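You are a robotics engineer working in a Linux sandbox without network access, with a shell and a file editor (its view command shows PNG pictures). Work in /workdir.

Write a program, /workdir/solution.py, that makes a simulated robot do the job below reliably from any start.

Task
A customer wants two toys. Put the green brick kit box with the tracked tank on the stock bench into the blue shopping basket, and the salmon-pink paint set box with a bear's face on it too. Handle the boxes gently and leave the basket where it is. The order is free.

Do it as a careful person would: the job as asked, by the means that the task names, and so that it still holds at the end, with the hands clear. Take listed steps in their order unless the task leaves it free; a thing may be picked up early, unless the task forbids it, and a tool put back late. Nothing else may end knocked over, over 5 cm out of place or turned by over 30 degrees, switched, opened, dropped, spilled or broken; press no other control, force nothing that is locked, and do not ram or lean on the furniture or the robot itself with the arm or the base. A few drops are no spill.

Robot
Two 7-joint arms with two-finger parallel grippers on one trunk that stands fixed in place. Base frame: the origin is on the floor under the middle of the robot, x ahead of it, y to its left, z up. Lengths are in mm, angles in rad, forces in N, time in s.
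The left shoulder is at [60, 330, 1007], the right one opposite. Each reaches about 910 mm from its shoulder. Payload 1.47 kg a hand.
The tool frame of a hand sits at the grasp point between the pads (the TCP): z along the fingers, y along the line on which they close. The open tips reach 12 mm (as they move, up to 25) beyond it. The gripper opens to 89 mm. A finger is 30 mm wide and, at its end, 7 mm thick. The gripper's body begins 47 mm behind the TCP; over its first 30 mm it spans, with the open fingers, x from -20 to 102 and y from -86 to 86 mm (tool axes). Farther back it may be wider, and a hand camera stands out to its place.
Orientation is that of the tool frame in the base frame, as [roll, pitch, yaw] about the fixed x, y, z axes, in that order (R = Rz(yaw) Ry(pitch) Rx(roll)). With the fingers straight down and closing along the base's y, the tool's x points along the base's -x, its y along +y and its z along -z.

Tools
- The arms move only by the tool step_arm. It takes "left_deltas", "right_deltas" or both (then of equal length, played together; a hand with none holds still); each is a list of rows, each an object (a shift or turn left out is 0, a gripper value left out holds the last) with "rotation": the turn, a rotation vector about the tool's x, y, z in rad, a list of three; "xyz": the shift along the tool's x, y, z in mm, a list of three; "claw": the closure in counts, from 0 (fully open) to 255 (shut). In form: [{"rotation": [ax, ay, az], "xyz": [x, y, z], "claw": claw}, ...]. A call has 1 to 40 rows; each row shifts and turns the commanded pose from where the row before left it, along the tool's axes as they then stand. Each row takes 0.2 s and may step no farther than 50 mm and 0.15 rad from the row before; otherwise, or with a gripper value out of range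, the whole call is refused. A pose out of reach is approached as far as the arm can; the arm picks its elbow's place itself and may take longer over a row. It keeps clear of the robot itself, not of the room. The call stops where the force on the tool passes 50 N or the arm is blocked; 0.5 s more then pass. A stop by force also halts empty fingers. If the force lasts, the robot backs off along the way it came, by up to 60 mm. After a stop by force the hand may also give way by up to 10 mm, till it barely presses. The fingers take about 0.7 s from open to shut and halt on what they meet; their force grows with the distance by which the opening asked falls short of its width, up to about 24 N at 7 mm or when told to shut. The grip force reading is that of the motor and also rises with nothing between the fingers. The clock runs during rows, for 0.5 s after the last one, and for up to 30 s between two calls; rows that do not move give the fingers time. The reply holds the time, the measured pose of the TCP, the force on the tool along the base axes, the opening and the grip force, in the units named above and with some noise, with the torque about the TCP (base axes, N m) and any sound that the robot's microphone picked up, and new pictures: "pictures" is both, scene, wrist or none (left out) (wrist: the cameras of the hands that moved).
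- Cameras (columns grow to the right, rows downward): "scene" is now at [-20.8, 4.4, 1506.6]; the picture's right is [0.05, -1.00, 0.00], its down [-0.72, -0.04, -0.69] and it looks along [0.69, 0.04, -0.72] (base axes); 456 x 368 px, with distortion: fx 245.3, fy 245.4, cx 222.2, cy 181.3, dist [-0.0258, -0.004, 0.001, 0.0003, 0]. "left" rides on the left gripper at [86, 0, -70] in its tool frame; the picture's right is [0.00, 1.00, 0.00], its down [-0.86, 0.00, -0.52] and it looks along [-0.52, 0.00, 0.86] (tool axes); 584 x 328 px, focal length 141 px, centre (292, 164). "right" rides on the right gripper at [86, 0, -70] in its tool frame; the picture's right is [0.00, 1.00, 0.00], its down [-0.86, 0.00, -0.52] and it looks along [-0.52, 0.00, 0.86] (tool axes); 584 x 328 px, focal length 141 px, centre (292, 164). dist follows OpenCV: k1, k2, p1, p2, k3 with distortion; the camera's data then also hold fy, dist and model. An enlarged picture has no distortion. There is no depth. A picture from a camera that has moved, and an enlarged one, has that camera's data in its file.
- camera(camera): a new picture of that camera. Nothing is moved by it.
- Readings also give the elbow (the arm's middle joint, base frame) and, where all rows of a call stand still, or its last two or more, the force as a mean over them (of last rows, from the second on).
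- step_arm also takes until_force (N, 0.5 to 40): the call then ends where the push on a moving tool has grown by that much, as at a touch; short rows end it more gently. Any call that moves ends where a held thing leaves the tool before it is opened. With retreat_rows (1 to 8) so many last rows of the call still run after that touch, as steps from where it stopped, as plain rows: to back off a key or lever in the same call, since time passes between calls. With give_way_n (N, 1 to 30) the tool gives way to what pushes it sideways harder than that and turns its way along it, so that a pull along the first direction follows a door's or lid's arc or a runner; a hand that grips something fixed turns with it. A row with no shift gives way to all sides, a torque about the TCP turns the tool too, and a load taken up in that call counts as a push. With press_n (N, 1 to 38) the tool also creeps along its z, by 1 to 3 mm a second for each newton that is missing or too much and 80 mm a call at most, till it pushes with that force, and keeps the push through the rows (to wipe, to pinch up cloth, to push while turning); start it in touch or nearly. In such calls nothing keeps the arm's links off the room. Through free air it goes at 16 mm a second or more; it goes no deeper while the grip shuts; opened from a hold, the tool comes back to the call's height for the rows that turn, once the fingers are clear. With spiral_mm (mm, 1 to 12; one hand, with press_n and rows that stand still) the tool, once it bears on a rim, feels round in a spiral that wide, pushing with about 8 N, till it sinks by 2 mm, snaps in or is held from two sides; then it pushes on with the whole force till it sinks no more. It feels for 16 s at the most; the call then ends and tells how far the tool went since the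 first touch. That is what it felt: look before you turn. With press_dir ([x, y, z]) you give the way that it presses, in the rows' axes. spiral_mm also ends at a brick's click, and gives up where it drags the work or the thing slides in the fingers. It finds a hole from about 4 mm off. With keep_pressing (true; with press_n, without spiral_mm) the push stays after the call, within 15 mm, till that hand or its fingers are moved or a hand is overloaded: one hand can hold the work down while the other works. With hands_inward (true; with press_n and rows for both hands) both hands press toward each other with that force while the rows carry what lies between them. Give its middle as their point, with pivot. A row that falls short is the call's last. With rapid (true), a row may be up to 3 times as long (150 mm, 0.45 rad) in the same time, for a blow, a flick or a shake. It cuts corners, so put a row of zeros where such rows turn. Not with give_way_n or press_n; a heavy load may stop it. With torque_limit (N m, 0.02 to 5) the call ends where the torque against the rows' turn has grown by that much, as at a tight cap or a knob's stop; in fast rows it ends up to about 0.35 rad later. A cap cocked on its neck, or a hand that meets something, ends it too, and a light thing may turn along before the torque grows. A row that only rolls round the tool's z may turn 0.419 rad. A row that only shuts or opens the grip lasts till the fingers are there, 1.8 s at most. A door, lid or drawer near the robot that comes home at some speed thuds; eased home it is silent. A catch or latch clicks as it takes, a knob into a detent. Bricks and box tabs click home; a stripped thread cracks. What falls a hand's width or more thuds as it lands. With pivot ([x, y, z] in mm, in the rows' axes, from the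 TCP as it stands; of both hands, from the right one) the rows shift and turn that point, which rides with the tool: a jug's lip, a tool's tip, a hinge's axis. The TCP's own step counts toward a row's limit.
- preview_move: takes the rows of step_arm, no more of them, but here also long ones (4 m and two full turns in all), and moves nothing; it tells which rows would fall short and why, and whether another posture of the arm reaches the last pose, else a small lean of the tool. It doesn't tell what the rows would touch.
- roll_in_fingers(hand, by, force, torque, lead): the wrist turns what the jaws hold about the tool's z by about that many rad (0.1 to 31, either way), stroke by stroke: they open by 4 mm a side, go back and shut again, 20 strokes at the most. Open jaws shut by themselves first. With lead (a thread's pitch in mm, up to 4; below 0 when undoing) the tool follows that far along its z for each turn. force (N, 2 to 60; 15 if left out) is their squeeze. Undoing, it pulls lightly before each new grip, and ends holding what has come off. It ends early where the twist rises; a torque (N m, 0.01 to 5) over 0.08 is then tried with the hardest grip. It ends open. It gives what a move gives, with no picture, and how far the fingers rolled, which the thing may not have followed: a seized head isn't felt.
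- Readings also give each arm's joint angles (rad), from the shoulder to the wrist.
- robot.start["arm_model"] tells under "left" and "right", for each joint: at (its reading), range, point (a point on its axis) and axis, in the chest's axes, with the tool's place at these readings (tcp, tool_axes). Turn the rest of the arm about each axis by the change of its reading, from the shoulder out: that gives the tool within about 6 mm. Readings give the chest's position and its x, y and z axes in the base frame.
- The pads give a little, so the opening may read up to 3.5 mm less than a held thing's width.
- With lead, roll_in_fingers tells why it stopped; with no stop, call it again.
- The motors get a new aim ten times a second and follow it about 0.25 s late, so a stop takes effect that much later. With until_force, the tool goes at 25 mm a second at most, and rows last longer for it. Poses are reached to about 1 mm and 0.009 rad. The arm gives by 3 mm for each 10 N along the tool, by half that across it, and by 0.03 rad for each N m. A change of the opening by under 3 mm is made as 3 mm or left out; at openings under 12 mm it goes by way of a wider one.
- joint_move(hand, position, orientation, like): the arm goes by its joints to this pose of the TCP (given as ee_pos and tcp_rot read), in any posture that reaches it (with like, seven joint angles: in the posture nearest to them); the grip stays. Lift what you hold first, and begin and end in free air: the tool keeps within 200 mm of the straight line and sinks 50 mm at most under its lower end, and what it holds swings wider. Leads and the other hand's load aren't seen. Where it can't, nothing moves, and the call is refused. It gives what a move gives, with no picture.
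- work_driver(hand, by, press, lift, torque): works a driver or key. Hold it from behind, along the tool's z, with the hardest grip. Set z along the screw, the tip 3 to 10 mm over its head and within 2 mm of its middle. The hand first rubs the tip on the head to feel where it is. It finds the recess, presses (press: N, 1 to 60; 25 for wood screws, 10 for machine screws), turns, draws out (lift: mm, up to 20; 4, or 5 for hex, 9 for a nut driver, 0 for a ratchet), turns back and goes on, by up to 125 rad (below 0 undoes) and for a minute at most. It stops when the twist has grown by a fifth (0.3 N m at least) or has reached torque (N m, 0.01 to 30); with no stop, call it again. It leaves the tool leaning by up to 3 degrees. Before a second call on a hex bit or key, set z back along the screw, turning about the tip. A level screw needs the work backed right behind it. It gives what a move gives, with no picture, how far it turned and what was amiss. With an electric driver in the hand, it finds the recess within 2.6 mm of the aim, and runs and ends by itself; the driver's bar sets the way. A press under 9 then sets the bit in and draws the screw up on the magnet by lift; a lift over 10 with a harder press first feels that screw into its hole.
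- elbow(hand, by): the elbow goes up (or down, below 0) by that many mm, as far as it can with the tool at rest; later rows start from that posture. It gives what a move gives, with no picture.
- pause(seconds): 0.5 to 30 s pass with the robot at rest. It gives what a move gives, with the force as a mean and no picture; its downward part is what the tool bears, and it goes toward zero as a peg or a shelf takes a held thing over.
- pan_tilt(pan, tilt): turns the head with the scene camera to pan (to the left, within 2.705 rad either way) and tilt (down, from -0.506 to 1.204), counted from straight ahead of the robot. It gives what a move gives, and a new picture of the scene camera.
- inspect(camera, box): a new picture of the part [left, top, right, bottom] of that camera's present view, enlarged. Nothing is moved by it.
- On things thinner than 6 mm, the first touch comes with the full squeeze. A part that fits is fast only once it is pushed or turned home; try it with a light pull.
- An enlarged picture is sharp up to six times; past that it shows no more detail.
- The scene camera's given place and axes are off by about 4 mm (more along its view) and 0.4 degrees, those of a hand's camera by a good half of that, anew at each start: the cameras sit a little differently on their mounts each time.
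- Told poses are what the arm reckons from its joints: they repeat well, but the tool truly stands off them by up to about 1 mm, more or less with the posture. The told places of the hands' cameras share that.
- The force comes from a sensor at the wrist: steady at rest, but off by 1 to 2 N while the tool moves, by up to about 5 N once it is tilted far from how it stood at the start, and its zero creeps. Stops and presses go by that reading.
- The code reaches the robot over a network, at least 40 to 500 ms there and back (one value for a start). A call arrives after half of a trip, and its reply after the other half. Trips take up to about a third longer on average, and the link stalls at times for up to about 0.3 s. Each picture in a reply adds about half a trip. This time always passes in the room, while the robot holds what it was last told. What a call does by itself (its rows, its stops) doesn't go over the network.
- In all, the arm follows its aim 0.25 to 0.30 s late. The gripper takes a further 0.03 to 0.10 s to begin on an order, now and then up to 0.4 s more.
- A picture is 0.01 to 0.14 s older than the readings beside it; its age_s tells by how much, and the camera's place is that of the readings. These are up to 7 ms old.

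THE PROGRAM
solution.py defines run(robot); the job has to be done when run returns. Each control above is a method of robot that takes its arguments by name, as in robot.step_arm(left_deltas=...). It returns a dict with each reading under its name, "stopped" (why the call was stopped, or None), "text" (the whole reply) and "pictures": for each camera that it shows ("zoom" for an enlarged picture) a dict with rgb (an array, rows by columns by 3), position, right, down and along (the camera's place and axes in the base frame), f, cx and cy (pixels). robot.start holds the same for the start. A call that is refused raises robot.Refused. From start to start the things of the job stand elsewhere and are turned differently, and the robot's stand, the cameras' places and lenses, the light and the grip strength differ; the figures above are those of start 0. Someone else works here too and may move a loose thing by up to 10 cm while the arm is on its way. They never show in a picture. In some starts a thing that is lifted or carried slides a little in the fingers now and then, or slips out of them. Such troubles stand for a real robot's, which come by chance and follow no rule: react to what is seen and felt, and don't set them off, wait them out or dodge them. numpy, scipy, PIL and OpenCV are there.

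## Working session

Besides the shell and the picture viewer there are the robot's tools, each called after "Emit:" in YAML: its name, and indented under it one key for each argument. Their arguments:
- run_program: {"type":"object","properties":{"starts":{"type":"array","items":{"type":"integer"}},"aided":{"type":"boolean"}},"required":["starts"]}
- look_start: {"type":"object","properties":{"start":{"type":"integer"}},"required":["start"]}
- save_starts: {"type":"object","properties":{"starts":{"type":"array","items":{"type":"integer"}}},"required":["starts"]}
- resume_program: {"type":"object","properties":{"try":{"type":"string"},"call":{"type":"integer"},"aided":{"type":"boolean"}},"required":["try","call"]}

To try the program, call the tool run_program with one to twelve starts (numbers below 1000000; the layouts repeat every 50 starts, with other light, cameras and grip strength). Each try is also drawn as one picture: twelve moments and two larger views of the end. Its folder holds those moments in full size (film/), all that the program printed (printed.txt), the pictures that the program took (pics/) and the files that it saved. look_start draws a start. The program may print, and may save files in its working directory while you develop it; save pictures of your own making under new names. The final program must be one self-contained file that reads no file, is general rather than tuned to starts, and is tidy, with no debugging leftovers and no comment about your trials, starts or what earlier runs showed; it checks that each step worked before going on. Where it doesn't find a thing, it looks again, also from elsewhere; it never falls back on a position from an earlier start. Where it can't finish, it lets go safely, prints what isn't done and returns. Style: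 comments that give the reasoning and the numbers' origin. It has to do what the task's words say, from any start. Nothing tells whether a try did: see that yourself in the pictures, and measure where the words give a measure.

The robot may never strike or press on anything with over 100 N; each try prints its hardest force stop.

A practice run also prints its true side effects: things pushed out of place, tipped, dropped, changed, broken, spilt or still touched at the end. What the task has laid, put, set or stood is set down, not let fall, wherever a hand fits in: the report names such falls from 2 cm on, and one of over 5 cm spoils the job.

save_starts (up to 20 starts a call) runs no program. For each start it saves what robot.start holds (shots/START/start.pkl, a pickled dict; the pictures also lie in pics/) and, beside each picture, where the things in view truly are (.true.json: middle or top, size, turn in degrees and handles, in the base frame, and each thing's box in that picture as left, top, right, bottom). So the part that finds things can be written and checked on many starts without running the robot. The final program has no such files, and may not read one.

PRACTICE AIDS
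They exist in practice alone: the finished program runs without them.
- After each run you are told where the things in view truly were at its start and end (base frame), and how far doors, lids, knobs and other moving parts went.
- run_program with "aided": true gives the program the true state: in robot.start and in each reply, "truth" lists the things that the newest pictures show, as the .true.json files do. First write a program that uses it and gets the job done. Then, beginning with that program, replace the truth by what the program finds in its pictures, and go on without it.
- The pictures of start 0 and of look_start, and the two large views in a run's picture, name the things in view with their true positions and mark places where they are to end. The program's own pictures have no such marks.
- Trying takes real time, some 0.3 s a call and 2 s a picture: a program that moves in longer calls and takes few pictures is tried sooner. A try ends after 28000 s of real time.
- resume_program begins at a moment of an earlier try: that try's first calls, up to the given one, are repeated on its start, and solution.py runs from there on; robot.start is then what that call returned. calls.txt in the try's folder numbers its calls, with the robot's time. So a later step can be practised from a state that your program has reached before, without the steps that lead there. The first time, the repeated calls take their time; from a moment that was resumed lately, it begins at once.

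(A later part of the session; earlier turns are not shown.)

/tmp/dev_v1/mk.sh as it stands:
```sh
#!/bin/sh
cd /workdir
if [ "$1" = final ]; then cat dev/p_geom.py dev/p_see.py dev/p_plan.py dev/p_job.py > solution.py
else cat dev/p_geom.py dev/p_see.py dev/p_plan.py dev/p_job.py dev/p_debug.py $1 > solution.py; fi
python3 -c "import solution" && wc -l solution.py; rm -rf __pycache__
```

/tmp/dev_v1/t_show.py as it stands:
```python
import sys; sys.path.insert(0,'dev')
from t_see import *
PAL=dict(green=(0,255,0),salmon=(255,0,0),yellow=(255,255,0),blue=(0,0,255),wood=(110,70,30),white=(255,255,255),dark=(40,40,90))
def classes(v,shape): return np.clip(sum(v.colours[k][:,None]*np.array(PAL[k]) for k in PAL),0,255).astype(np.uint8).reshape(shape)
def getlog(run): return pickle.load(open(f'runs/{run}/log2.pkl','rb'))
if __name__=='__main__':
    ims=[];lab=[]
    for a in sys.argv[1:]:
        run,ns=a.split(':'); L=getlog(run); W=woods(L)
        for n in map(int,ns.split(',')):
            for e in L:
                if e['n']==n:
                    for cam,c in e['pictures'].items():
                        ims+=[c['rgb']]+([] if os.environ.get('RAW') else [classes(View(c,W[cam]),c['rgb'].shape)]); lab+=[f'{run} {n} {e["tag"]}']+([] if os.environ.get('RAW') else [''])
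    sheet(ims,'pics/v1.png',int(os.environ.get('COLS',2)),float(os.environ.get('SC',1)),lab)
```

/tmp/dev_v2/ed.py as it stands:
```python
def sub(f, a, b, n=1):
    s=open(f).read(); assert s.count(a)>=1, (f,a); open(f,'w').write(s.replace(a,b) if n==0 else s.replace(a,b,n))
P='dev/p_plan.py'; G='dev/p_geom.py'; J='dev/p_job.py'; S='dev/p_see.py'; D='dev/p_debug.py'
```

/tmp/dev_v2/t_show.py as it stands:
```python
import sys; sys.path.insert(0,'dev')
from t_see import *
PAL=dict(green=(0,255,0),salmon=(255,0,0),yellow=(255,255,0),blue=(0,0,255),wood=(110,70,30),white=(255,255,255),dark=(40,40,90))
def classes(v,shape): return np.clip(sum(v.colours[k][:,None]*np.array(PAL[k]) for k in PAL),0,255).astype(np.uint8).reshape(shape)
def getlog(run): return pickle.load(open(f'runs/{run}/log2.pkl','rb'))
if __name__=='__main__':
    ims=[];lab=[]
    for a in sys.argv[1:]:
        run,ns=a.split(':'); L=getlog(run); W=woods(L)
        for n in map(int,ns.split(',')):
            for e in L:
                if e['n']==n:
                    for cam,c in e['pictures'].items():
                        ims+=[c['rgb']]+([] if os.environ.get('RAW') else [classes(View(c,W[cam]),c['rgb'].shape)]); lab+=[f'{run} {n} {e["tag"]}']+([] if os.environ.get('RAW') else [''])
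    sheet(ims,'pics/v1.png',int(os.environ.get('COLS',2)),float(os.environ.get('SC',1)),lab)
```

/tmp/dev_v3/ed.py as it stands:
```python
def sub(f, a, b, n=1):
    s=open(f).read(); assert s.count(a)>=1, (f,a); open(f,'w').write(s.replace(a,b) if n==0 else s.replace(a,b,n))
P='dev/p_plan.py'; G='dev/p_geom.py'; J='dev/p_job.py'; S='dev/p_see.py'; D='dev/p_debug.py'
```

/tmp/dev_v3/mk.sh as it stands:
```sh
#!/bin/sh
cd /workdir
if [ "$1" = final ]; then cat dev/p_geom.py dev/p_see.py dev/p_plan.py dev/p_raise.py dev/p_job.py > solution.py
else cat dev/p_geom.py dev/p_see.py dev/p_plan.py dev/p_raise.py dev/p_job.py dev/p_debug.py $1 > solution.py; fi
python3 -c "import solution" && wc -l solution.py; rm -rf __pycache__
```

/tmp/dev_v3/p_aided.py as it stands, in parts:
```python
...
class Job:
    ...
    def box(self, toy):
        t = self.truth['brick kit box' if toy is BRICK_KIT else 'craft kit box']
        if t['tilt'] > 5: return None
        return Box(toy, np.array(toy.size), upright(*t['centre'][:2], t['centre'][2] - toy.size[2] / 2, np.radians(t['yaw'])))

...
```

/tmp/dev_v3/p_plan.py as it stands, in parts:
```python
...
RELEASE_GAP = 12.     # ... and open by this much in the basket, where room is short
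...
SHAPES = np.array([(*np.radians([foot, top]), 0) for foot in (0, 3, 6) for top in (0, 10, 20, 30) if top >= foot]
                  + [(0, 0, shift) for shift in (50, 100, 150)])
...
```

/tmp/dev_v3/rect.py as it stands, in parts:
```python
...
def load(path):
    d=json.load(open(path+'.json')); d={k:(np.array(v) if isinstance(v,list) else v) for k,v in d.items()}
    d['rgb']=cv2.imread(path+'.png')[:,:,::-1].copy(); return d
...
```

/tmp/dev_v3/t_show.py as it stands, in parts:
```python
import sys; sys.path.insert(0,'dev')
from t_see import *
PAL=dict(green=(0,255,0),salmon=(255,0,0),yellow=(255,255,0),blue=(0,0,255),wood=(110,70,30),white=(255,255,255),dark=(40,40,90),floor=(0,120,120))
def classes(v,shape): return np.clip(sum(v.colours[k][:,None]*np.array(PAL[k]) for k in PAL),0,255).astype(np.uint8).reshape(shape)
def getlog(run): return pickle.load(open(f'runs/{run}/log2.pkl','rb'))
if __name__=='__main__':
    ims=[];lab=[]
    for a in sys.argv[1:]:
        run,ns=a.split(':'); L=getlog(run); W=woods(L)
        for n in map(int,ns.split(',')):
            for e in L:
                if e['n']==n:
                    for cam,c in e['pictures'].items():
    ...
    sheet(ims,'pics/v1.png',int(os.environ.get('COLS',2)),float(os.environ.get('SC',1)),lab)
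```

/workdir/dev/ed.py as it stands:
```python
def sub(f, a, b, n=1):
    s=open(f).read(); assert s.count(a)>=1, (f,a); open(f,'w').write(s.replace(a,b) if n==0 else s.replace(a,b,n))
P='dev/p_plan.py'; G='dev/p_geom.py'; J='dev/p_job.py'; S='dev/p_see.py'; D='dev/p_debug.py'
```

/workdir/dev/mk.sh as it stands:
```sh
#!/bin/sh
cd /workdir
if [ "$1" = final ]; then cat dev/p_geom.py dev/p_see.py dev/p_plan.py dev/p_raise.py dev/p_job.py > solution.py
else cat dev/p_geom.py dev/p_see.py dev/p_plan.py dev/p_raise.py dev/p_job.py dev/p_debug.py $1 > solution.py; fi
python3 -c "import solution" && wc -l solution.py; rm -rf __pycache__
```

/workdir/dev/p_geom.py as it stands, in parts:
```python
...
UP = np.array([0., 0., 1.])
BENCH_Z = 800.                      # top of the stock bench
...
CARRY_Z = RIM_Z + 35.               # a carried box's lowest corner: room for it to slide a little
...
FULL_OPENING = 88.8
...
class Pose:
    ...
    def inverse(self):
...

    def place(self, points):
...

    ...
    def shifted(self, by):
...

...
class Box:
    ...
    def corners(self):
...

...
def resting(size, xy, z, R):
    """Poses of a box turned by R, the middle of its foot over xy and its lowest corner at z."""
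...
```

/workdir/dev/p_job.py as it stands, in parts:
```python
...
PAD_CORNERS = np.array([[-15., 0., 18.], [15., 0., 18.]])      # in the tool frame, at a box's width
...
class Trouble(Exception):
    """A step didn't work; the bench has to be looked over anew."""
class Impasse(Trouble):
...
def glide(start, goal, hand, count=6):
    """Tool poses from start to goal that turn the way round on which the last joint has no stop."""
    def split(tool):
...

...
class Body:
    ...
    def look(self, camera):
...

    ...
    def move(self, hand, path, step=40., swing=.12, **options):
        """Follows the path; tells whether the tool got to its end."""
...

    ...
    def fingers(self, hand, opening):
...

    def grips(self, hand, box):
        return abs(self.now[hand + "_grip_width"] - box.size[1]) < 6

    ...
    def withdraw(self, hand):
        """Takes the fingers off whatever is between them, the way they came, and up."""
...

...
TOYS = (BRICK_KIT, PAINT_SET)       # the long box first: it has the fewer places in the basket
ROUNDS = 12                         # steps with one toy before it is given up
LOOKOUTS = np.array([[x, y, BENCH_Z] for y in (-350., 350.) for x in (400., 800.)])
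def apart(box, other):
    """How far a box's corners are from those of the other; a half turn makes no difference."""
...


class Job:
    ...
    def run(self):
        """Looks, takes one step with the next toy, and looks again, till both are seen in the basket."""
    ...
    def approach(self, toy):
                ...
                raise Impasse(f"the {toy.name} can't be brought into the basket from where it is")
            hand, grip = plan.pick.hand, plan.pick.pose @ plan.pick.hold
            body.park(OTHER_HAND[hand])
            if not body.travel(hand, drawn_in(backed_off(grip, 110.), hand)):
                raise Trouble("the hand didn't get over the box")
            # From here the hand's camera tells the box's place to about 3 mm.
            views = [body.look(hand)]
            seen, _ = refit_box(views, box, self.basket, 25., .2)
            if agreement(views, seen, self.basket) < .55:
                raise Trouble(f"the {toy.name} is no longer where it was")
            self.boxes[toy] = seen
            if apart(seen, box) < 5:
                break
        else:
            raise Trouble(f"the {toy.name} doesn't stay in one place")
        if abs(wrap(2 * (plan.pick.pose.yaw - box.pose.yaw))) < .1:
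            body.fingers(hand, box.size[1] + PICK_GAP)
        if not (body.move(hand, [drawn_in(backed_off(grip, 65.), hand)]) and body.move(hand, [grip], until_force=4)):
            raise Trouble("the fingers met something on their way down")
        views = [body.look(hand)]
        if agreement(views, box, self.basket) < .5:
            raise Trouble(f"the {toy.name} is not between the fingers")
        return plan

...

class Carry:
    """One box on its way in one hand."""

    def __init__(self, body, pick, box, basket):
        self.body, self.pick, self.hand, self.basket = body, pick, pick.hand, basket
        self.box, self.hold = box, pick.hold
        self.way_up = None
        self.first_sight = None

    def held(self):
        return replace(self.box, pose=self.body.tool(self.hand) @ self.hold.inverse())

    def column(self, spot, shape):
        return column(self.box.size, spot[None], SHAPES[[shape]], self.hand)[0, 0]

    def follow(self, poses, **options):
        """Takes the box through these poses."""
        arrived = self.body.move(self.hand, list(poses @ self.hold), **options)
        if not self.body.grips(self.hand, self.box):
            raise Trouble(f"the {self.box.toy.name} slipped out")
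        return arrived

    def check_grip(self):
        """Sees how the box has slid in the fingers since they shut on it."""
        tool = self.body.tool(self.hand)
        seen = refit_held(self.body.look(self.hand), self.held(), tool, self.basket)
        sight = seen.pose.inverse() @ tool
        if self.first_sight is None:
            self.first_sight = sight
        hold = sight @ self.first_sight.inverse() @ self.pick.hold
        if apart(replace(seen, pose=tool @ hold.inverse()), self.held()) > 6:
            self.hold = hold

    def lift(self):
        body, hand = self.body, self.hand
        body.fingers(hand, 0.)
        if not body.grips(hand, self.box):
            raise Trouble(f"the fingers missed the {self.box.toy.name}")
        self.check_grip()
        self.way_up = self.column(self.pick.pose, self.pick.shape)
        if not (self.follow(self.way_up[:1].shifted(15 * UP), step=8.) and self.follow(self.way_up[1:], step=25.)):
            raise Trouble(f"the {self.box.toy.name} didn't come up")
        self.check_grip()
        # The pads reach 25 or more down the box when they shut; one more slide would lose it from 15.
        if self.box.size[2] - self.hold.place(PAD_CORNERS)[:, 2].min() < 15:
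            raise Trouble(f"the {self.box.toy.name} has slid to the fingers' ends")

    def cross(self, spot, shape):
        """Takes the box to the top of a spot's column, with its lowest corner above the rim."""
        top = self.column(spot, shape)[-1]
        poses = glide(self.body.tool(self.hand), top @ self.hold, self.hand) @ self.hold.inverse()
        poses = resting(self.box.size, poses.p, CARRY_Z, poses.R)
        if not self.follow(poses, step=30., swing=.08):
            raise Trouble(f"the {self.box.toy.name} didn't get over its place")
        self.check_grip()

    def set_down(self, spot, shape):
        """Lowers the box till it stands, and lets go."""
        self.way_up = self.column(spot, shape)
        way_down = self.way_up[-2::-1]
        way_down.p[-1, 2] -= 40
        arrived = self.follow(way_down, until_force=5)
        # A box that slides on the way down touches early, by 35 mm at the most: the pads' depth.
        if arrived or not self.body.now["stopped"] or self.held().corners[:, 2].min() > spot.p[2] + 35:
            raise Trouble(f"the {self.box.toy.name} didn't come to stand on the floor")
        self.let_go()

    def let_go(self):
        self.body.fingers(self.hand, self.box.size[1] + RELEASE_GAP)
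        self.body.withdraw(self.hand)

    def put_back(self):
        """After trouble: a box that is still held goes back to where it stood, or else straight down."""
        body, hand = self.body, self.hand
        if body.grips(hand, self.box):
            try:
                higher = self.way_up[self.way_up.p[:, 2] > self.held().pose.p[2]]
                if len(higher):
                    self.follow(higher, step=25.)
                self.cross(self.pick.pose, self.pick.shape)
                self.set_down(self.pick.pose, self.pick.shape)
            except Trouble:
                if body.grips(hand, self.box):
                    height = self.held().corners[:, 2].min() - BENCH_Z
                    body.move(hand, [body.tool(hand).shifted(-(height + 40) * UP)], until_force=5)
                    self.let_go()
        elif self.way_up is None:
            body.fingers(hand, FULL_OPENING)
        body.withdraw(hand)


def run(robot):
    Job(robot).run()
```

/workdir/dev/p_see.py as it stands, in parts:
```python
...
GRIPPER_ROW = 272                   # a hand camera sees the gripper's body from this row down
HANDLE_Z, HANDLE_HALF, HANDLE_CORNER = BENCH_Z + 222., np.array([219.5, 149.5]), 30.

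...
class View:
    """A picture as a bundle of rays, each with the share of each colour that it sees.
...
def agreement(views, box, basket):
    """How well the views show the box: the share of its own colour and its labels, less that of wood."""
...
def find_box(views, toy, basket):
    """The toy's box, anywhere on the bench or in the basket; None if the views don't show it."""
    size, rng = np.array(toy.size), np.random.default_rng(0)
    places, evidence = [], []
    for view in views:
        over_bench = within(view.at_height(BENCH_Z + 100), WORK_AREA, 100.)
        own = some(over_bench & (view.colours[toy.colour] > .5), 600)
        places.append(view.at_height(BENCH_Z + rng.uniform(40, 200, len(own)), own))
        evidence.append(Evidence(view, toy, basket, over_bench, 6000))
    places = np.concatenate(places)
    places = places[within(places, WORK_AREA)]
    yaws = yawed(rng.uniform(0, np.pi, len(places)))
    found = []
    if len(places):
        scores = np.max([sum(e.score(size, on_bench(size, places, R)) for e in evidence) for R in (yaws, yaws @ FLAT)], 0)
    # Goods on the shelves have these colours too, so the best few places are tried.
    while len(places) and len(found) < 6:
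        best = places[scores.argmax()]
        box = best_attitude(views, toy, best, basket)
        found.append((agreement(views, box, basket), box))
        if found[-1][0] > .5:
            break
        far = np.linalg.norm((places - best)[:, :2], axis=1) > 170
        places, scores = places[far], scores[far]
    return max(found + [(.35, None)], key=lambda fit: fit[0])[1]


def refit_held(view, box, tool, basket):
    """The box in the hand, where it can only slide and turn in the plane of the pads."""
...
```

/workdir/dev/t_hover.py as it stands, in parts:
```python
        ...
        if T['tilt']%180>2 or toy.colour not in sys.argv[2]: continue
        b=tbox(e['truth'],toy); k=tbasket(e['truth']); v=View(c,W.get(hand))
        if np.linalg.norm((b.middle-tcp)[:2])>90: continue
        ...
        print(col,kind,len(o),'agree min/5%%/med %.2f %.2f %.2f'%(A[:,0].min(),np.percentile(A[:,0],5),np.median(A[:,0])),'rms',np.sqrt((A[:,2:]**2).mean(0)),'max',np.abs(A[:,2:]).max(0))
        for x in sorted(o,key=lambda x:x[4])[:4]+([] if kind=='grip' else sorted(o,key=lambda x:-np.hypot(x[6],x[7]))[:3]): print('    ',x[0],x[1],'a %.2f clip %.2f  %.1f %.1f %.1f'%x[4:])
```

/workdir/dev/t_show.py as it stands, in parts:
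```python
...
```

View /workdir/pics/v1.png

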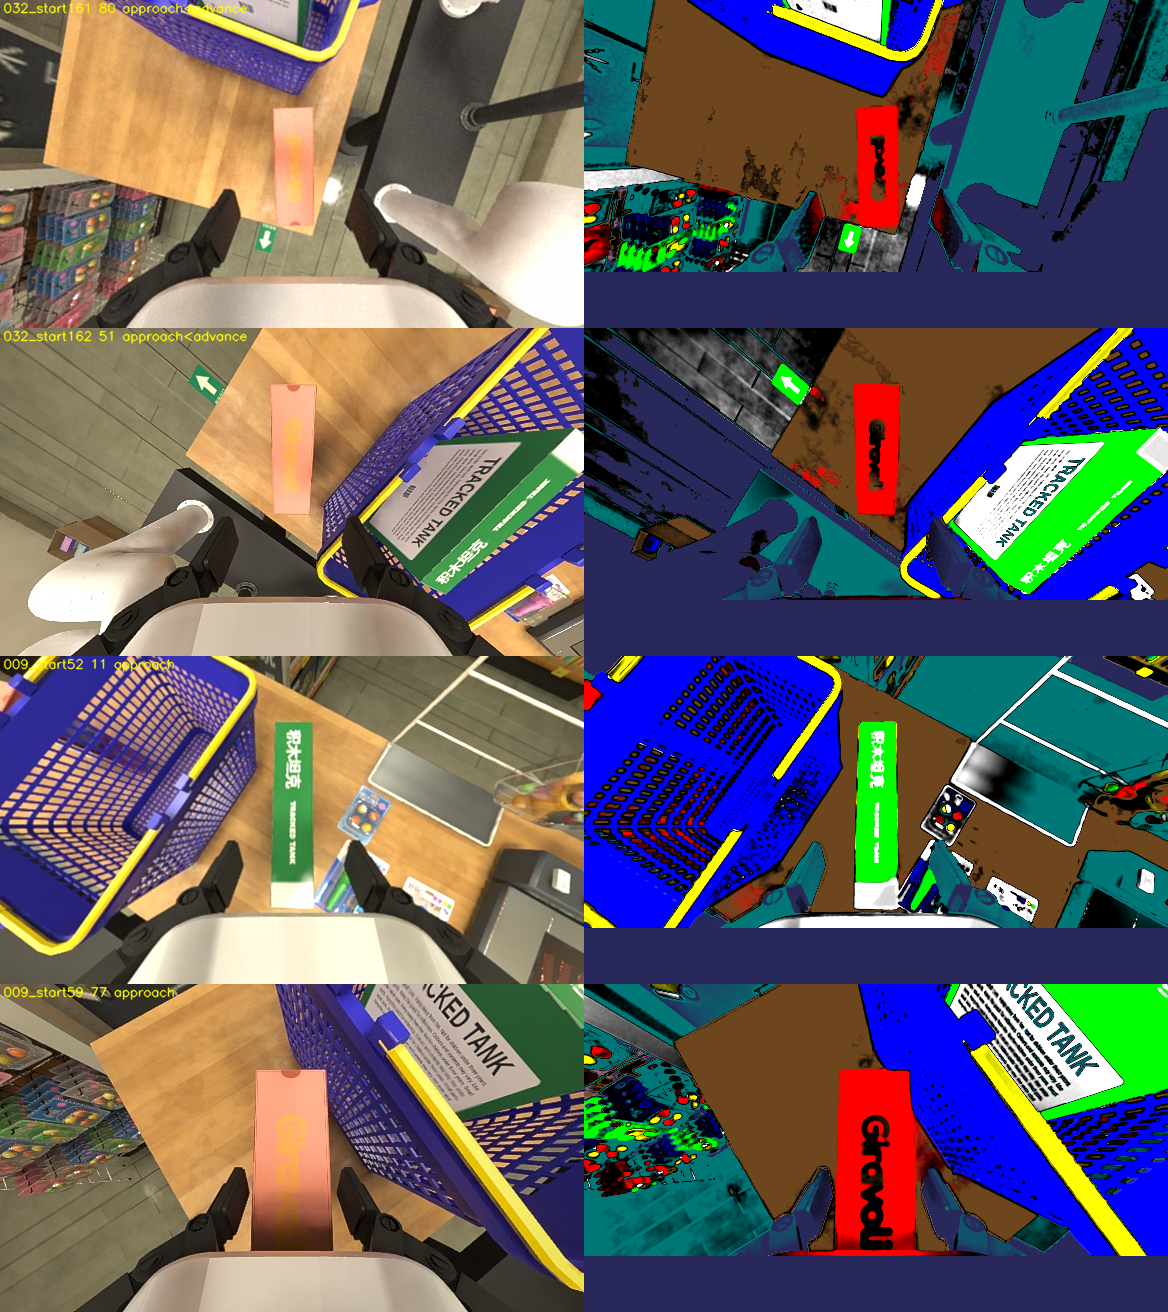

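```bash
cd /workdir && python3 - <<'E'
s=open('dev/t_hover.py').read()
s=s.replace("v=View(c,W.get(hand))","c=dict(c,rgb=np.clip(c['rgb']*float(os.environ.get('GAIN',1)),0,255).astype(np.uint8)); v=View(c,W.get(hand))")
s=s.replace("[:4]+","[:2]+").replace("[:3]): print","[:2]): print")
open('dev/t_hover.py','w').write(s)
E
export OMP_NUM_THREADS=1; (echo 1.15; GAIN=1.15 python3 dev/t_hover.py 'runs/03*/log2.pkl' green,salmon) > /tmp/a.txt & (echo .75; GAIN=.75 python3 dev/t_hover.py 'runs/03*/log2.pkl' green,salmon) > /tmp/b.txt; wait; cat /tmp/a.txt /tmp/b.txt
```

```text
1.15
green hover 47 agree min/5%/med 0.63 0.84 0.94 rms [2.1 1.4 0.4] max [5.  3.7 1.2]
     032_start159 9 a 0.63 clip 0.09  1.1 1.7 -0.2
     032_start162 13 a 0.83 clip 0.29  -5.0 -3.1 0.0
     032_start162 13 a 0.83 clip 0.29  -5.0 -3.1 0.0
     032_start152 11 a 0.87 clip 0.05  4.0 3.2 -0.4
green grip 35 agree min/5%/med 0.88 0.90 0.98 rms [0. 0. 0.] max [0. 0. 0.]
     032_start162 17 a 0.88 clip 0.09  0.0 0.0 0.0
     031_start152 14 a 0.89 clip 0.06  0.0 0.0 0.0
salmon hover 48 agree min/5%/med 0.52 0.63 0.81 rms [2.8 1.7 0.8] max [8.3 3.7 2.7]
     032_start162 51 a 0.52 clip 0.95  1.6 -1.6 1.0
     032_start161 80 a 0.55 clip 0.98  2.5 -1.3 -0.3
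     032_start166 51 a 0.82 clip 0.92  -8.3 -1.7 -0.0
     031_start166 37 a 0.78 clip 0.93  -5.8 -1.9 0.8
salmon grip 27 agree min/5%/med 0.64 0.66 0.74 rms [0. 0. 0.] max [0. 0. 0.]
     032_start161 95 a 0.64 clip 0.63  0.0 0.0 0.0
     031_start150 44 a 0.66 clip 0.46  0.0 0.0 0.0
.75
green hover 47 agree min/5%/med 0.63 0.76 0.90 rms [2.5 1.5 0.5] max [6.8 3.7 1.2]
     032_start159 9 a 0.63 clip 0.00  0.7 3.0 -1.0
     032_start162 9 a 0.74 clip 0.00  -3.6 -1.5 -0.7
     031_start164 13 a 0.88 clip 0.00  -6.8 -0.6 -1.0
     032_start162 13 a 0.80 clip 0.00  -5.0 -3.0 0.0
green grip 35 agree min/5%/med 0.83 0.88 0.96 rms [0. 0. 0.] max [0. 0. 0.]
     032_start162 17 a 0.83 clip 0.00  0.0 0.0 0.0
     031_start155 17 a 0.87 clip 0.00  0.0 0.0 0.0
salmon hover 48 agree min/5%/med 0.39 0.56 0.76 rms [2.4 1.7 0.7] max [4.5 3.7 2.2]
     032_start161 80 a 0.39 clip 0.00  3.1 -1.2 0.6
     032_start162 51 a 0.49 clip 0.00  0.7 -1.1 1.4
     031_start166 37 a 0.74 clip 0.00  -4.5 -1.9 0.9
     032_start151 51 a 0.66 clip 0.00  -3.4 -3.2 -2.1
salmon grip 27 agree min/5%/med 0.57 0.60 0.70 rms [0. 0. 0.] max [0. 0. 0.]
     031_start157 87 a 0.57 clip 0.00  0.0 0.0 0.0
     032_start151 55 a 0.60 clip 0.00  0.0 0.0 0.0
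```

```bash
cd /workdir && python3 - <<'E'
import glob,re
import numpy as np
res={'green':[], 'salmon':[]}
for d in sorted(glob.glob('runs/0*')):
    try: L=[l for l in open(d+'/printed.txt').read().split('\n')]
    except: continue
    F=lambda l:[float(x) for x in re.search(r'F \[([^\]]*)\]',l).group(1).split(',')]
    moves=[]; toy=None
    for l in L:
        m=re.match(r'PLAN (green|salmon)',l)
        if m: toy=m.group(1)
        if ' F [' in l: moves.append((toy,l))
    for i,(toy,l) in enumerate(moves):
        if 'fingers<lift' in l and toy and i+2<len(moves) and ' lift' in moves[i+1][1]:
            res[toy].append((round(F(moves[i-1][1])[2]-F(moves[i+1][1])[2],1),d[5:], re.search(r' w (\S+ \S+)',moves[i+1][1]).group(1), 'OUT' if 'left the' in moves[i+2][1] else ''))
for t,r in res.items():
    r.sort(); print(t,len(r),[x[0] for x in r][::6]); print(r[:9])
E
```

```text
green 75 [-2.3, 3.6, 3.8, 3.9, 4.0, 4.1, 4.2, 4.2, 4.3, 4.4, 4.4, 4.5, 4.6]
[(-2.3, '032_start160', '59.5 23.6', ''), (-2.2, '032_start160', '59.5 24.1', ''), (-0.4, '013_start116', '60.0 8.8', 'OUT'), (3.2, '031_start157', '59.7 24.7', ''), (3.2, '032_start162', '59.5 21.8', ''), (3.5, '013_start106', '59.7 27.8', 'OUT'), (3.6, '031_start152', '59.2 27.4', ''), (3.7, '022_start112', '59.3 27.6', ''), (3.7, '031_start154', '59.6 1.1', 'OUT')]
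salmon 61 [-2.2, 1.9, 2.2, 2.3, 2.3, 2.4, 2.5, 2.5, 2.5, 2.7, 3.1]
[(-2.2, '009_start50', '52.4 24.1', ''), (-1.3, '009_start61', '52.4 27.6', 'OUT'), (-0.7, '009_start54', '52.5 20.8', ''), (-0.4, '012_start114', '52.8 0.2', 'OUT'), (0.1, '031_start158', '52.3 27.2', ''), (0.1, '032_start152', '52.8 5.7', ''), (1.9, '031_start154', '52.4 25.4', ''), (1.9, '032_start150', '52.4 27.9', ''), (2.0, '009_start59', '52.4 27.9', '')]
```

```bash
cd /workdir && python3 - <<'E'
import sys; sys.path.insert(0,'dev')
from ed import *
s=open(J).read()
a=s.index('class Carry:'); b=s.index('def run(robot):')
s=s[:a]+'''class Carry:
    """One box on its way in one hand."""

    def __init__(self, body, pick, box, basket):
        self.body, self.pick, self.hand, self.basket = body, pick, pick.hand, basket
        self.box, self.hold = box, pick.hold
        self.first_sight = None
        self.way_up = None      # once the box has left its own column: the way back to carrying height

    def held(self):
        return replace(self.box, pose=self.body.tool(self.hand) @ self.hold.inverse())

    def column(self, spot, shape):
        return column(self.box.size, spot[None], SHAPES[[shape]], self.hand)[0, 0]

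    def follow(self, poses, **options):
        """Takes the box through these poses; tells whether it got to the last."""
        arrived = self.body.move(self.hand, list(poses @ self.hold), **options)
        if not self.body.grips(self.hand, self.box):
            raise Trouble(f"the {self.box.toy.name} slipped out")
        return arrived

    def check_grip(self):
        """Sees how the box has slid in the fingers since they shut on it; under 6 mm is the fit's own noise."""
        tool = self.body.tool(self.hand)
        seen = refit_held(self.body.look(self.hand), self.held(), tool, self.basket)
        sight = seen.pose.inverse() @ tool
        if self.first_sight is None:
            self.first_sight = sight
        hold = sight @ self.first_sight.inverse() @ self.pick.hold
        if apart(replace(seen, pose=tool @ hold.inverse()), self.held()) > 6:
            self.hold = hold

    def lift(self):
        """Grips the box, feels its weight 15 mm up, and takes it to the top of its column."""
        body, hand, toy = self.body, self.hand, self.box.toy
        unloaded = body.load(hand)
        body.fingers(hand, 0.)
        if not body.grips(hand, self.box):
            body.fingers(hand, FULL_OPENING)
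            raise Trouble(f"the fingers missed the {toy.name}")
        self.check_grip()
        way = self.column(self.pick.pose, self.pick.shape)
        self.follow(way[:1].shifted(15 * UP), step=8.)
        # The reading may be 1 N off, so a third of the weight tells.
        if body.load(hand) - unloaded < toy.weight / 3 or not self.follow(way[1:], step=25.):
            raise Trouble(f"the {toy.name} didn't come up")
        self.check_grip()
        # The pads begin 25 or more down the box. With under 15 left, one more slide would lose it.
        if self.box.size[2] - self.hold.place(PAD_CORNERS)[:, 2].min() < 15:
            raise Trouble(f"the {toy.name} has slid to the fingers' ends")

    def cross(self, spot, shape):
        """Takes the box to the top of a spot's column, with its lowest corner above the rim."""
        self.way_up = self.column(spot, shape)
        poses = glide(self.body.tool(self.hand), self.way_up[-1] @ self.hold, self.hand) @ self.hold.inverse()
        if not self.follow(resting(self.box.size, poses.p, CARRY_Z, poses.R), step=30., swing=.08):
            raise Trouble(f"the {self.box.toy.name} didn't get over its place")
        self.check_grip()

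    def set_down(self, spot, shape):
        """Lowers the box till it is felt to stand, and lets go."""
        way = self.column(spot, shape)[-2::-1]
        way.p[-1, 2] -= 40
        arrived = self.follow(way[way.p[:, 2] < self.held().pose.p[2]], until_force=5)
        # A box that slides on the way down touches early, by 35 mm at the most: the pads' depth.
        if arrived or not self.body.now["stopped"] or self.held().corners[:, 2].min() > spot.p[2] + 35:
            raise Trouble(f"the {self.box.toy.name} didn't come to stand")
        self.let_go()

    def let_go(self):
        self.body.fingers(self.hand, self.box.size[1] + RELEASE_GAP)
        self.body.withdraw(self.hand)

    def put_back(self):
        """After trouble: a box that is still held goes back to where it stood, or else straight down."""
        body, hand = self.body, self.hand
        try:
            if body.grips(hand, self.box):
                if self.way_up is not None:
                    higher = self.way_up[self.way_up.p[:, 2] > self.held().pose.p[2] + 40]
                    if len(higher):
                        self.follow(higher, step=25.)
                    self.cross(self.pick.pose, self.pick.shape)
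                self.set_down(self.pick.pose, self.pick.shape)
        except Trouble:
            if body.grips(hand, self.box):
                height = self.held().corners[:, 2].min() - BENCH_Z
                body.move(hand, [body.tool(hand).shifted(-(height + 40) * UP)], until_force=5)
                self.let_go()
        body.withdraw(hand)


'''+s[b:]
open(J,'w').write(s)
sub(J,'''    def grips(self, hand, box):''','''    def load(self, hand):
        return -self.now[hand + "_wrist_force"][2]

    def grips(self, hand, box):''')
sub(J,'ROUNDS = 12 ','ROUNDS = 16 ')
sub(J,'if agreement(views, seen, self.basket) < .55:','if agreement(views, seen, self.basket) < IN_SIGHT:')
sub(J,'if agreement(views, box, self.basket) < .5:','if agreement(views, box, self.basket) < IN_SIGHT:')
sub(S,'[(.35, None)]','[(IN_SIGHT, None)]')
sub(S,'''HANDLE_Z, HANDLE_HALF''','''IN_SIGHT = .35                      # agreement: a box in view gives .5 to 1, the bench below 0
HANDLE_Z, HANDLE_HALF''')
E
dev/mk.sh
```

```text
1326 solution.py
```

```bash
cd /workdir && python3 - <<'E'
import sys; sys.path.insert(0,'dev')
from ed import *
sub(J,'''        self.way_up = None      # once the box has left its own column: the way back to carrying height
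''','''        self.has_crossed = False
''')
sub(J,'''        self.way_up = self.column(spot, shape)
        poses = glide(self.body.tool(self.hand), self.way_up[-1] @ self.hold, self.hand) @ self.hold.inverse()
''','''        self.has_crossed = True
        top = self.column(spot, shape)[-1]
        poses = glide(self.body.tool(self.hand), top @ self.hold, self.hand) @ self.hold.inverse()
''')
sub(J,'''        """Lowers the box till it is felt to stand, and lets go."""
        way = self.column(spot, shape)[-2::-1]
        way.p[-1, 2] -= 40
        arrived = self.follow(way[way.p[:, 2] < self.held().pose.p[2]], until_force=5)
        # A box that slides on the way down touches early, by 35 mm at the most: the pads' depth.
        if arrived or not self.body.now["stopped"] or self.held().corners[:, 2].min() > spot.p[2] + 35:
            raise Trouble(f"the {self.box.toy.name} didn't come to stand")
''','''        """Lowers the box till it is felt to stand, and lets go; if it doesn't stand, it goes up again."""
        way = self.column(spot, shape)
        way.p[0, 2] -= 40       # aimed past the floor, so that it is the touch that ends the move
        self.follow(way[:self.stations_below(way)][::-1], until_force=5)
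        # A box that slides on the way down touches early, by 35 mm at the most: the pads' depth.
        if not self.body.now["stopped"] or self.held().corners[:, 2].min() > spot.p[2] + 35:
            self.follow(way[self.stations_below(way):], step=25.)
            raise Trouble(f"the {self.box.toy.name} didn't come to stand")
''')
sub(J,'''    def follow(self, poses, **options):''','''    def stations_below(self, way):
        return 1 + np.searchsorted(way.p[1:-1, 2], self.held().pose.p[2])

    def follow(self, poses, **options):''')
sub(J,'''                if self.way_up is not None:
                    higher = self.way_up[self.way_up.p[:, 2] > self.held().pose.p[2] + 40]
                    if len(higher):
                        self.follow(higher, step=25.)
                    self.cross(''','''                if self.has_crossed:
                    self.cross(''')
E
dev/mk.sh; cat dev/x_drop.py | head -50
```

```text
1328 solution.py

# practice only: let a box fall on purpose somewhere on its way, to see what states that leaves
def _run(robot):
    rng = np.random.default_rng(int(robot.start['pictures']['scene']['rgb'].sum()))
    job = Job(robot); body = job.body
    job.survey()
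    toy = TOYS[rng.integers(2)]
    for _ in range(5):
        try:
            if toy is PAINT_SET and BRICK_KIT in job.missing():
                job.deliver(BRICK_KIT); job.survey()
            plan = job.approach(toy); pick = plan.pick; hand = pick.hand
            c = Carry(body, pick, replace(job.boxes[toy], pose=pick.pose), job.basket)
            c.lift()
            break
        except Trouble as t:
            print('Looking again', t); job.survey()
    top = c.column(plan.pose, plan.shape)[-1]
    poses = glide(body.tool(hand), top @ c.hold, hand) @ c.hold.inverse()
    poses = resting(c.box.size, poses.p, CARRY_Z, poses.R)
    rows = rows_through(body.tool(hand), list(poses @ c.hold), 30., .08)
    f = rng.uniform(.45 if toy is BRICK_KIT else .05, 1.); k = min(int(f * len(rows)), len(rows) - 1)
    print('DROP', toy.colour, 'at %.2f' % f)
    rows[k]['claw'] = 0
    body.now = robot.step_arm(**{hand + '_deltas': rows[:k + 2]})
    robot.pause(seconds=2)
    for h in SHOULDER: body.park(h)
    body.look_with_head()
    for h in SHOULDER:
        body.travel(h, viewpoint(job.basket.pose.p, h)); body.look(h); body.park(h)
    robot.camera(camera='scene')
```

Emit:
run_program:
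  starts: [160,210,211,212,213,214,215,216,217,218,219,207]
  aided: true

```text
start 160: the program ran to its end; ended at 284 s after 107 calls; force stops 0; side effects: none; picture: runs/033_start160/film.png
truly, at the start (base frame, mm): brick kit box middle [734.0, -266.0, 900.0], turned -159.0 degrees; shopping basket middle [650.0, 0.0, 908.0], turned 0.0 degrees; craft kit box middle [713.0, 294.0, 905.0], turned 80.0 degrees; left basket handle middle [484.0, 0.0, 1021.0], turned to -0.0 degrees (shut 0.0, open 97.0)
truly, at the end (base frame, mm): brick kit box middle [643.0, -36.0, 903.0], turned -180.0 degrees; shopping basket middle [650.0, 0.0, 908.0], turned 0.0 degrees; craft kit box middle [589.0, 55.0, 908.0], turned 0.0 degrees
truly, parts that move: left basket handle turns from 0 (shut) to 97 (open) degrees: -0 at the start, -0 to -0 on the way, -0 at the end; right basket handle turns from 0 (shut) to 97 (open) degrees: -0 at the start, -0 to -0 on the way, -0 at the end; top bench drawer unit drawer slides from 0 (shut) to 475 (open) mm: 0 at the start, 0 to 0 on the way, 0 at the end

start 210: the program ran to its end; ended at 178 s after 60 calls; force stops 0; side effects: none; picture: runs/033_start210/film.png
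truly, at the start (base frame, mm): brick kit box middle [734.0, -266.0, 900.0], turned -159.0 degrees; shopping basket middle [650.0, 0.0, 908.0], turned 0.0 degrees; craft kit box middle [713.0, 294.0, 905.0], turned 80.0 degrees; left basket handle middle [484.0, 0.0, 1021.0], turned to -0.0 degrees (shut 0.0, open 97.0)
truly, at the end (base frame, mm): brick kit box middle [644.0, -37.0, 903.0], turned -173.0 degrees; shopping basket middle [650.0, 0.0, 908.0], turned 0.0 degrees; craft kit box middle [589.0, 53.0, 908.0], turned 0.0 degrees
truly, parts that move: left basket handle turns from 0 (shut) to 97 (open) degrees: -0 at the start, -0 to -0 on the way, -0 at the end; right basket handle turns from 0 (shut) to 97 (open) degrees: -0 at the start, -0 to -0 on the way, -0 at the end; top bench drawer unit drawer slides from 0 (shut) to 475 (open) mm: 0 at the start, 0 to 0 on the way, 0 at the end

start 211: the program ran to its end; ended at 333 s after 119 calls; force stops 0; side effects: none; picture: runs/033_start211/film.png
truly, at the start (base frame, mm): brick kit box middle [603.0, -379.0, 900.0], turned -17.0 degrees; shopping basket middle [607.0, -17.0, 908.0], turned 175.0 degrees; craft kit box middle [412.0, 287.0, 905.0], turned -74.0 degrees; right basket handle middle [442.0, -2.0, 1021.0], turned to -0.0 degrees (shut 0.0, open 97.0)
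truly, at the end (base frame, mm): brick kit box middle [605.0, -58.0, 903.0], turned -5.0 degrees; shopping basket middle [607.0, -17.0, 908.0], turned 175.0 degrees; craft kit box middle [564.0, 41.0, 908.0], turned -5.0 degrees
truly, parts that move: right basket handle turns from 0 (shut) to 97 (open) degrees: -0 at the start, -0 to -0 on the way, -0 at the end; left basket handle turns from 0 (shut) to 97 (open) degrees: -0 at the start, -0 to -0 on the way, -0 at the end; top bench drawer unit drawer slides from 0 (shut) to 475 (open) mm: 0 at the start, 0 to 0 on the way, 0 at the end

start 212: the program ran to its end; ended at 182 s after 64 calls; force stops 0; side effects: none; picture: runs/033_start212/film.png
truly, at the start (base frame, mm): brick kit box middle [401.0, -437.0, 900.0], turned -8.0 degrees; shopping basket middle [559.0, -58.0, 908.0], turned 4.0 degrees; craft kit box middle [441.0, 206.0, 905.0], turned -141.0 degrees; left basket handle middle [394.0, -71.0, 1021.0], turned to -0.0 degrees (shut 0.0, open 97.0); right basket handle middle [724.0, -46.0, 1021.0], turned to -0.0 degrees (shut 0.0, open 97.0)
truly, at the end (base frame, mm): brick kit box middle [563.0, -97.0, 903.0], turned 12.0 degrees; shopping basket middle [559.0, -58.0, 908.0], turned 4.0 degrees; craft kit box middle [495.0, -13.0, 908.0], turned -176.0 degrees
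truly, parts that move: left basket handle turns from 0 (shut) to 97 (open) degrees: -0 at the start, -0 to -0 on the way, -0 at the end; right basket handle turns from 0 (shut) to 97 (open) degrees: -0 at the start, -0 to -0 on the way, -0 at the end; top bench drawer unit drawer slides from 0 (shut) to 475 (open) mm: 0 at the start, 0 to 0 on the way, 0 at the end

start 213: the program ran to its end; ended at 281 s after 102 calls; force stops 0; side effects: none; picture: runs/033_start213/film.png
truly, at the start (base frame, mm): brick kit box middle [723.0, -333.0, 900.0], turned 20.0 degrees; shopping basket middle [665.0, -54.0, 908.0], turned -8.0 degrees; craft kit box middle [784.0, 198.0, 905.0], turned 12.0 degrees; left basket handle middle [501.0, -30.0, 1021.0], turned to -0.0 degrees (shut 0.0, open 97.0); sticky hand toy middle [505.0, -520.0, 814.0], turned -90.0 degrees
truly, at the end (base frame, mm): brick kit box middle [654.0, -91.0, 903.0], turned -1.0 degrees; shopping basket middle [665.0, -54.0, 908.0], turned -8.0 degrees; craft kit box middle [609.0, 10.0, 908.0], turned -8.0 degrees
truly, parts that move: left basket handle turns from 0 (shut) to 97 (open) degrees: -0 at the start, -0 to -0 on the way, -0 at the end; right basket handle turns from 0 (shut) to 97 (open) degrees: -0 at the start, -0 to -0 on the way, -0 at the end; top bench drawer unit drawer slides from 0 (shut) to 475 (open) mm: 0 at the start, 0 to 0 on the way, 0 at the end

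start 214: the program ran to its end; ended at 312 s after 121 calls; force stops 0; side effects: none; picture: runs/033_start214/film.png
truly, at the start (base frame, mm): brick kit box middle [772.0, -294.0, 900.0], turned -169.0 degrees; shopping basket middle [772.0, 111.0, 908.0], turned -83.0 degrees; craft kit box middle [489.0, 284.0, 905.0], turned -26.0 degrees
truly, at the end (base frame, mm): brick kit box middle [777.0, 83.0, 903.0], turned -112.0 degrees; shopping basket middle [772.0, 111.0, 908.0], turned -83.0 degrees; craft kit box middle [717.0, 176.0, 908.0], turned -97.0 degrees
truly, parts that move: right basket handle turns from 0 (shut) to 97 (open) degrees: -0 at the start, -0 to -0 on the way, -0 at the end; left basket handle turns from 0 (shut) to 97 (open) degrees: -0 at the start, -0 to -0 on the way, -0 at the end; top bench drawer unit drawer slides from 0 (shut) to 475 (open) mm: 0 at the start, 0 to 0 on the way, 0 at the end

start 215: the program ran to its end; ended at 171 s after 60 calls; force stops 0; side effects: none; picture: runs/033_start215/film.png
truly, at the start (base frame, mm): brick kit box middle [663.0, -287.0, 900.0], turned 170.0 degrees; shopping basket middle [700.0, -50.0, 908.0], turned 0.0 degrees; craft kit box middle [481.0, 326.0, 905.0], turned 98.0 degrees; left basket handle middle [534.0, -50.0, 1021.0], turned to -0.0 degrees (shut 0.0, open 97.0)
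truly, at the end (base frame, mm): brick kit box middle [694.0, -104.0, 903.0], turned -180.0 degrees; shopping basket middle [700.0, -50.0, 908.0], turned 0.0 degrees; craft kit box middle [640.0, -9.0, 908.0], turned -180.0 degrees
truly, parts that move: left basket handle turns from 0 (shut) to 97 (open) degrees: -0 at the start, -0 to -0 on the way, -0 at the end; right basket handle turns from 0 (shut) to 97 (open) degrees: -0 at the start, -0 to -0 on the way, -0 at the end; top bench drawer unit drawer slides from 0 (shut) to 475 (open) mm: 0 at the start, 0 to 0 on the way, 0 at the end

start 216: the program ran to its end; ended at 190 s after 60 calls; force stops 0; side effects: none; picture: runs/033_start216/film.png
truly, at the start (base frame, mm): brick kit box middle [561.0, -201.0, 900.0], turned -13.0 degrees; shopping basket middle [397.0, 170.0, 908.0], turned -86.0 degrees; craft kit box middle [754.0, 319.0, 905.0], turned -67.0 degrees; right basket handle middle [407.0, 4.0, 1021.0], turned to -0.0 degrees (shut 0.0, open 97.0); left basket handle middle [387.0, 336.0, 1021.0], turned to -0.0 degrees (shut 0.0, open 97.0)
truly, at the end (base frame, mm): brick kit box middle [360.0, 166.0, 903.0], turned 102.0 degrees; shopping basket middle [397.0, 170.0, 908.0], turned -87.0 degrees; craft kit box middle [445.0, 240.0, 908.0], turned -87.0 degrees; left basket handle middle [387.0, 336.0, 1021.0], turned to -0.0 degrees (shut 0.0, open 97.0)
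truly, parts that move: right basket handle turns from 0 (shut) to 97 (open) degrees: -0 at the start, -0 to -0 on the way, -0 at the end; left basket handle turns from 0 (shut) to 97 (open) degrees: -0 at the start, -0 to -0 on the way, -0 at the end; top bench drawer unit drawer slides from 0 (shut) to 475 (open) mm: 0 at the start, 0 to 0 on the way, 0 at the end

start 217: the program ran to its end; ended at 181 s after 60 calls; force stops 0; side effects: none; picture: runs/033_start217/film.png
truly, at the start (base frame, mm): brick kit box middle [741.0, -322.0, 900.0], turned -39.0 degrees; shopping basket middle [605.0, -24.0, 908.0], turned 177.0 degrees; craft kit box middle [545.0, 345.0, 905.0], turned -31.0 degrees; right basket handle middle [439.0, -15.0, 1021.0], turned to -0.0 degrees (shut 0.0, open 97.0)
truly, at the end (base frame, mm): brick kit box middle [609.0, -61.0, 903.0], turned 5.0 degrees; shopping basket middle [605.0, -24.0, 908.0], turned 177.0 degrees; craft kit box middle [552.0, 29.0, 908.0], turned -4.0 degrees
truly, parts that move: right basket handle turns from 0 (shut) to 97 (open) degrees: -0 at the start, -0 to -0 on the way, -0 at the end; left basket handle turns from 0 (shut) to 97 (open) degrees: -0 at the start, -0 to -0 on the way, -0 at the end; top bench drawer unit drawer slides from 0 (shut) to 475 (open) mm: 0 at the start, 0 to 0 on the way, 0 at the end

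start 218: the program ran to its end; ended at 183 s after 60 calls; force stops 0; side effects: none; picture: runs/033_start218/film.png
truly, at the start (base frame, mm): brick kit box middle [506.0, -297.0, 900.0], turned 159.0 degrees; shopping basket middle [632.0, 26.0, 908.0], turned -4.0 degrees; craft kit box middle [506.0, 263.0, 905.0], turned 171.0 degrees; left basket handle middle [466.0, 37.0, 1021.0], turned to -0.0 degrees (shut 0.0, open 97.0)
truly, at the end (base frame, mm): brick kit box middle [635.0, -15.0, 903.0], turned -176.0 degrees; shopping basket middle [632.0, 26.0, 908.0], turned -4.0 degrees; craft kit box middle [606.0, 81.0, 908.0], turned 176.0 degrees
truly, parts that move: left basket handle turns from 0 (shut) to 97 (open) degrees: -0 at the start, -0 to -0 on the way, -0 at the end; right basket handle turns from 0 (shut) to 97 (open) degrees: -0 at the start, -0 to -0 on the way, -0 at the end; top bench drawer unit drawer slides from 0 (shut) to 475 (open) mm: 0 at the start, 0 to 0 on the way, 0 at the end

start 219: the program ran to its end; ended at 170 s after 60 calls; force stops 0; side effects: none; picture: runs/033_start219/film.png
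truly, at the start (base frame, mm): brick kit box middle [591.0, -451.0, 900.0], turned -7.0 degrees; shopping basket middle [683.0, -69.0, 908.0], turned 177.0 degrees; craft kit box middle [670.0, 293.0, 905.0], turned -79.0 degrees; right basket handle middle [517.0, -61.0, 1021.0], turned to -0.0 degrees (shut 0.0, open 97.0)
truly, at the end (base frame, mm): brick kit box middle [678.0, -111.0, 903.0], turned 4.0 degrees; shopping basket middle [683.0, -69.0, 908.0], turned 177.0 degrees; craft kit box middle [622.0, -16.0, 908.0], turned -3.0 degrees
truly, parts that move: right basket handle turns from 0 (shut) to 97 (open) degrees: -0 at the start, -0 to -0 on the way, -0 at the end; left basket handle turns from 0 (shut) to 97 (open) degrees: -0 at the start, -0 to -0 on the way, -0 at the end; top bench drawer unit drawer slides from 0 (shut) to 475 (open) mm: 0 at the start, 0 to 0 on the way, 0 at the end

start 207: the program ran to its end; ended at 186 s after 60 calls; force stops 0; side effects: none; picture: runs/033_start207/film.png
truly, at the start (base frame, mm): brick kit box middle [478.0, -302.0, 900.0], turned -141.0 degrees; shopping basket middle [878.0, 14.0, 908.0], turned 88.0 degrees; craft kit box middle [458.0, 249.0, 905.0], turned 170.0 degrees
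truly, at the end (base frame, mm): brick kit box middle [871.0, -30.0, 903.0], turned -122.0 degrees; shopping basket middle [876.0, 7.0, 908.0], turned 89.0 degrees; craft kit box middle [855.0, 132.0, 908.0], turned -167.0 degrees
truly, parts that move: left basket handle turns from 0 (shut) to 97 (open) degrees: -0 at the start, -0 to -0 on the way, -0 at the end; right basket handle turns from 0 (shut) to 97 (open) degrees: -0 at the start, -0 to -0 on the way, -0 at the end; top bench drawer unit drawer slides from 0 (shut) to 475 (open) mm: 0 at the start, 0 to 0 on the way, 0 at the end
```

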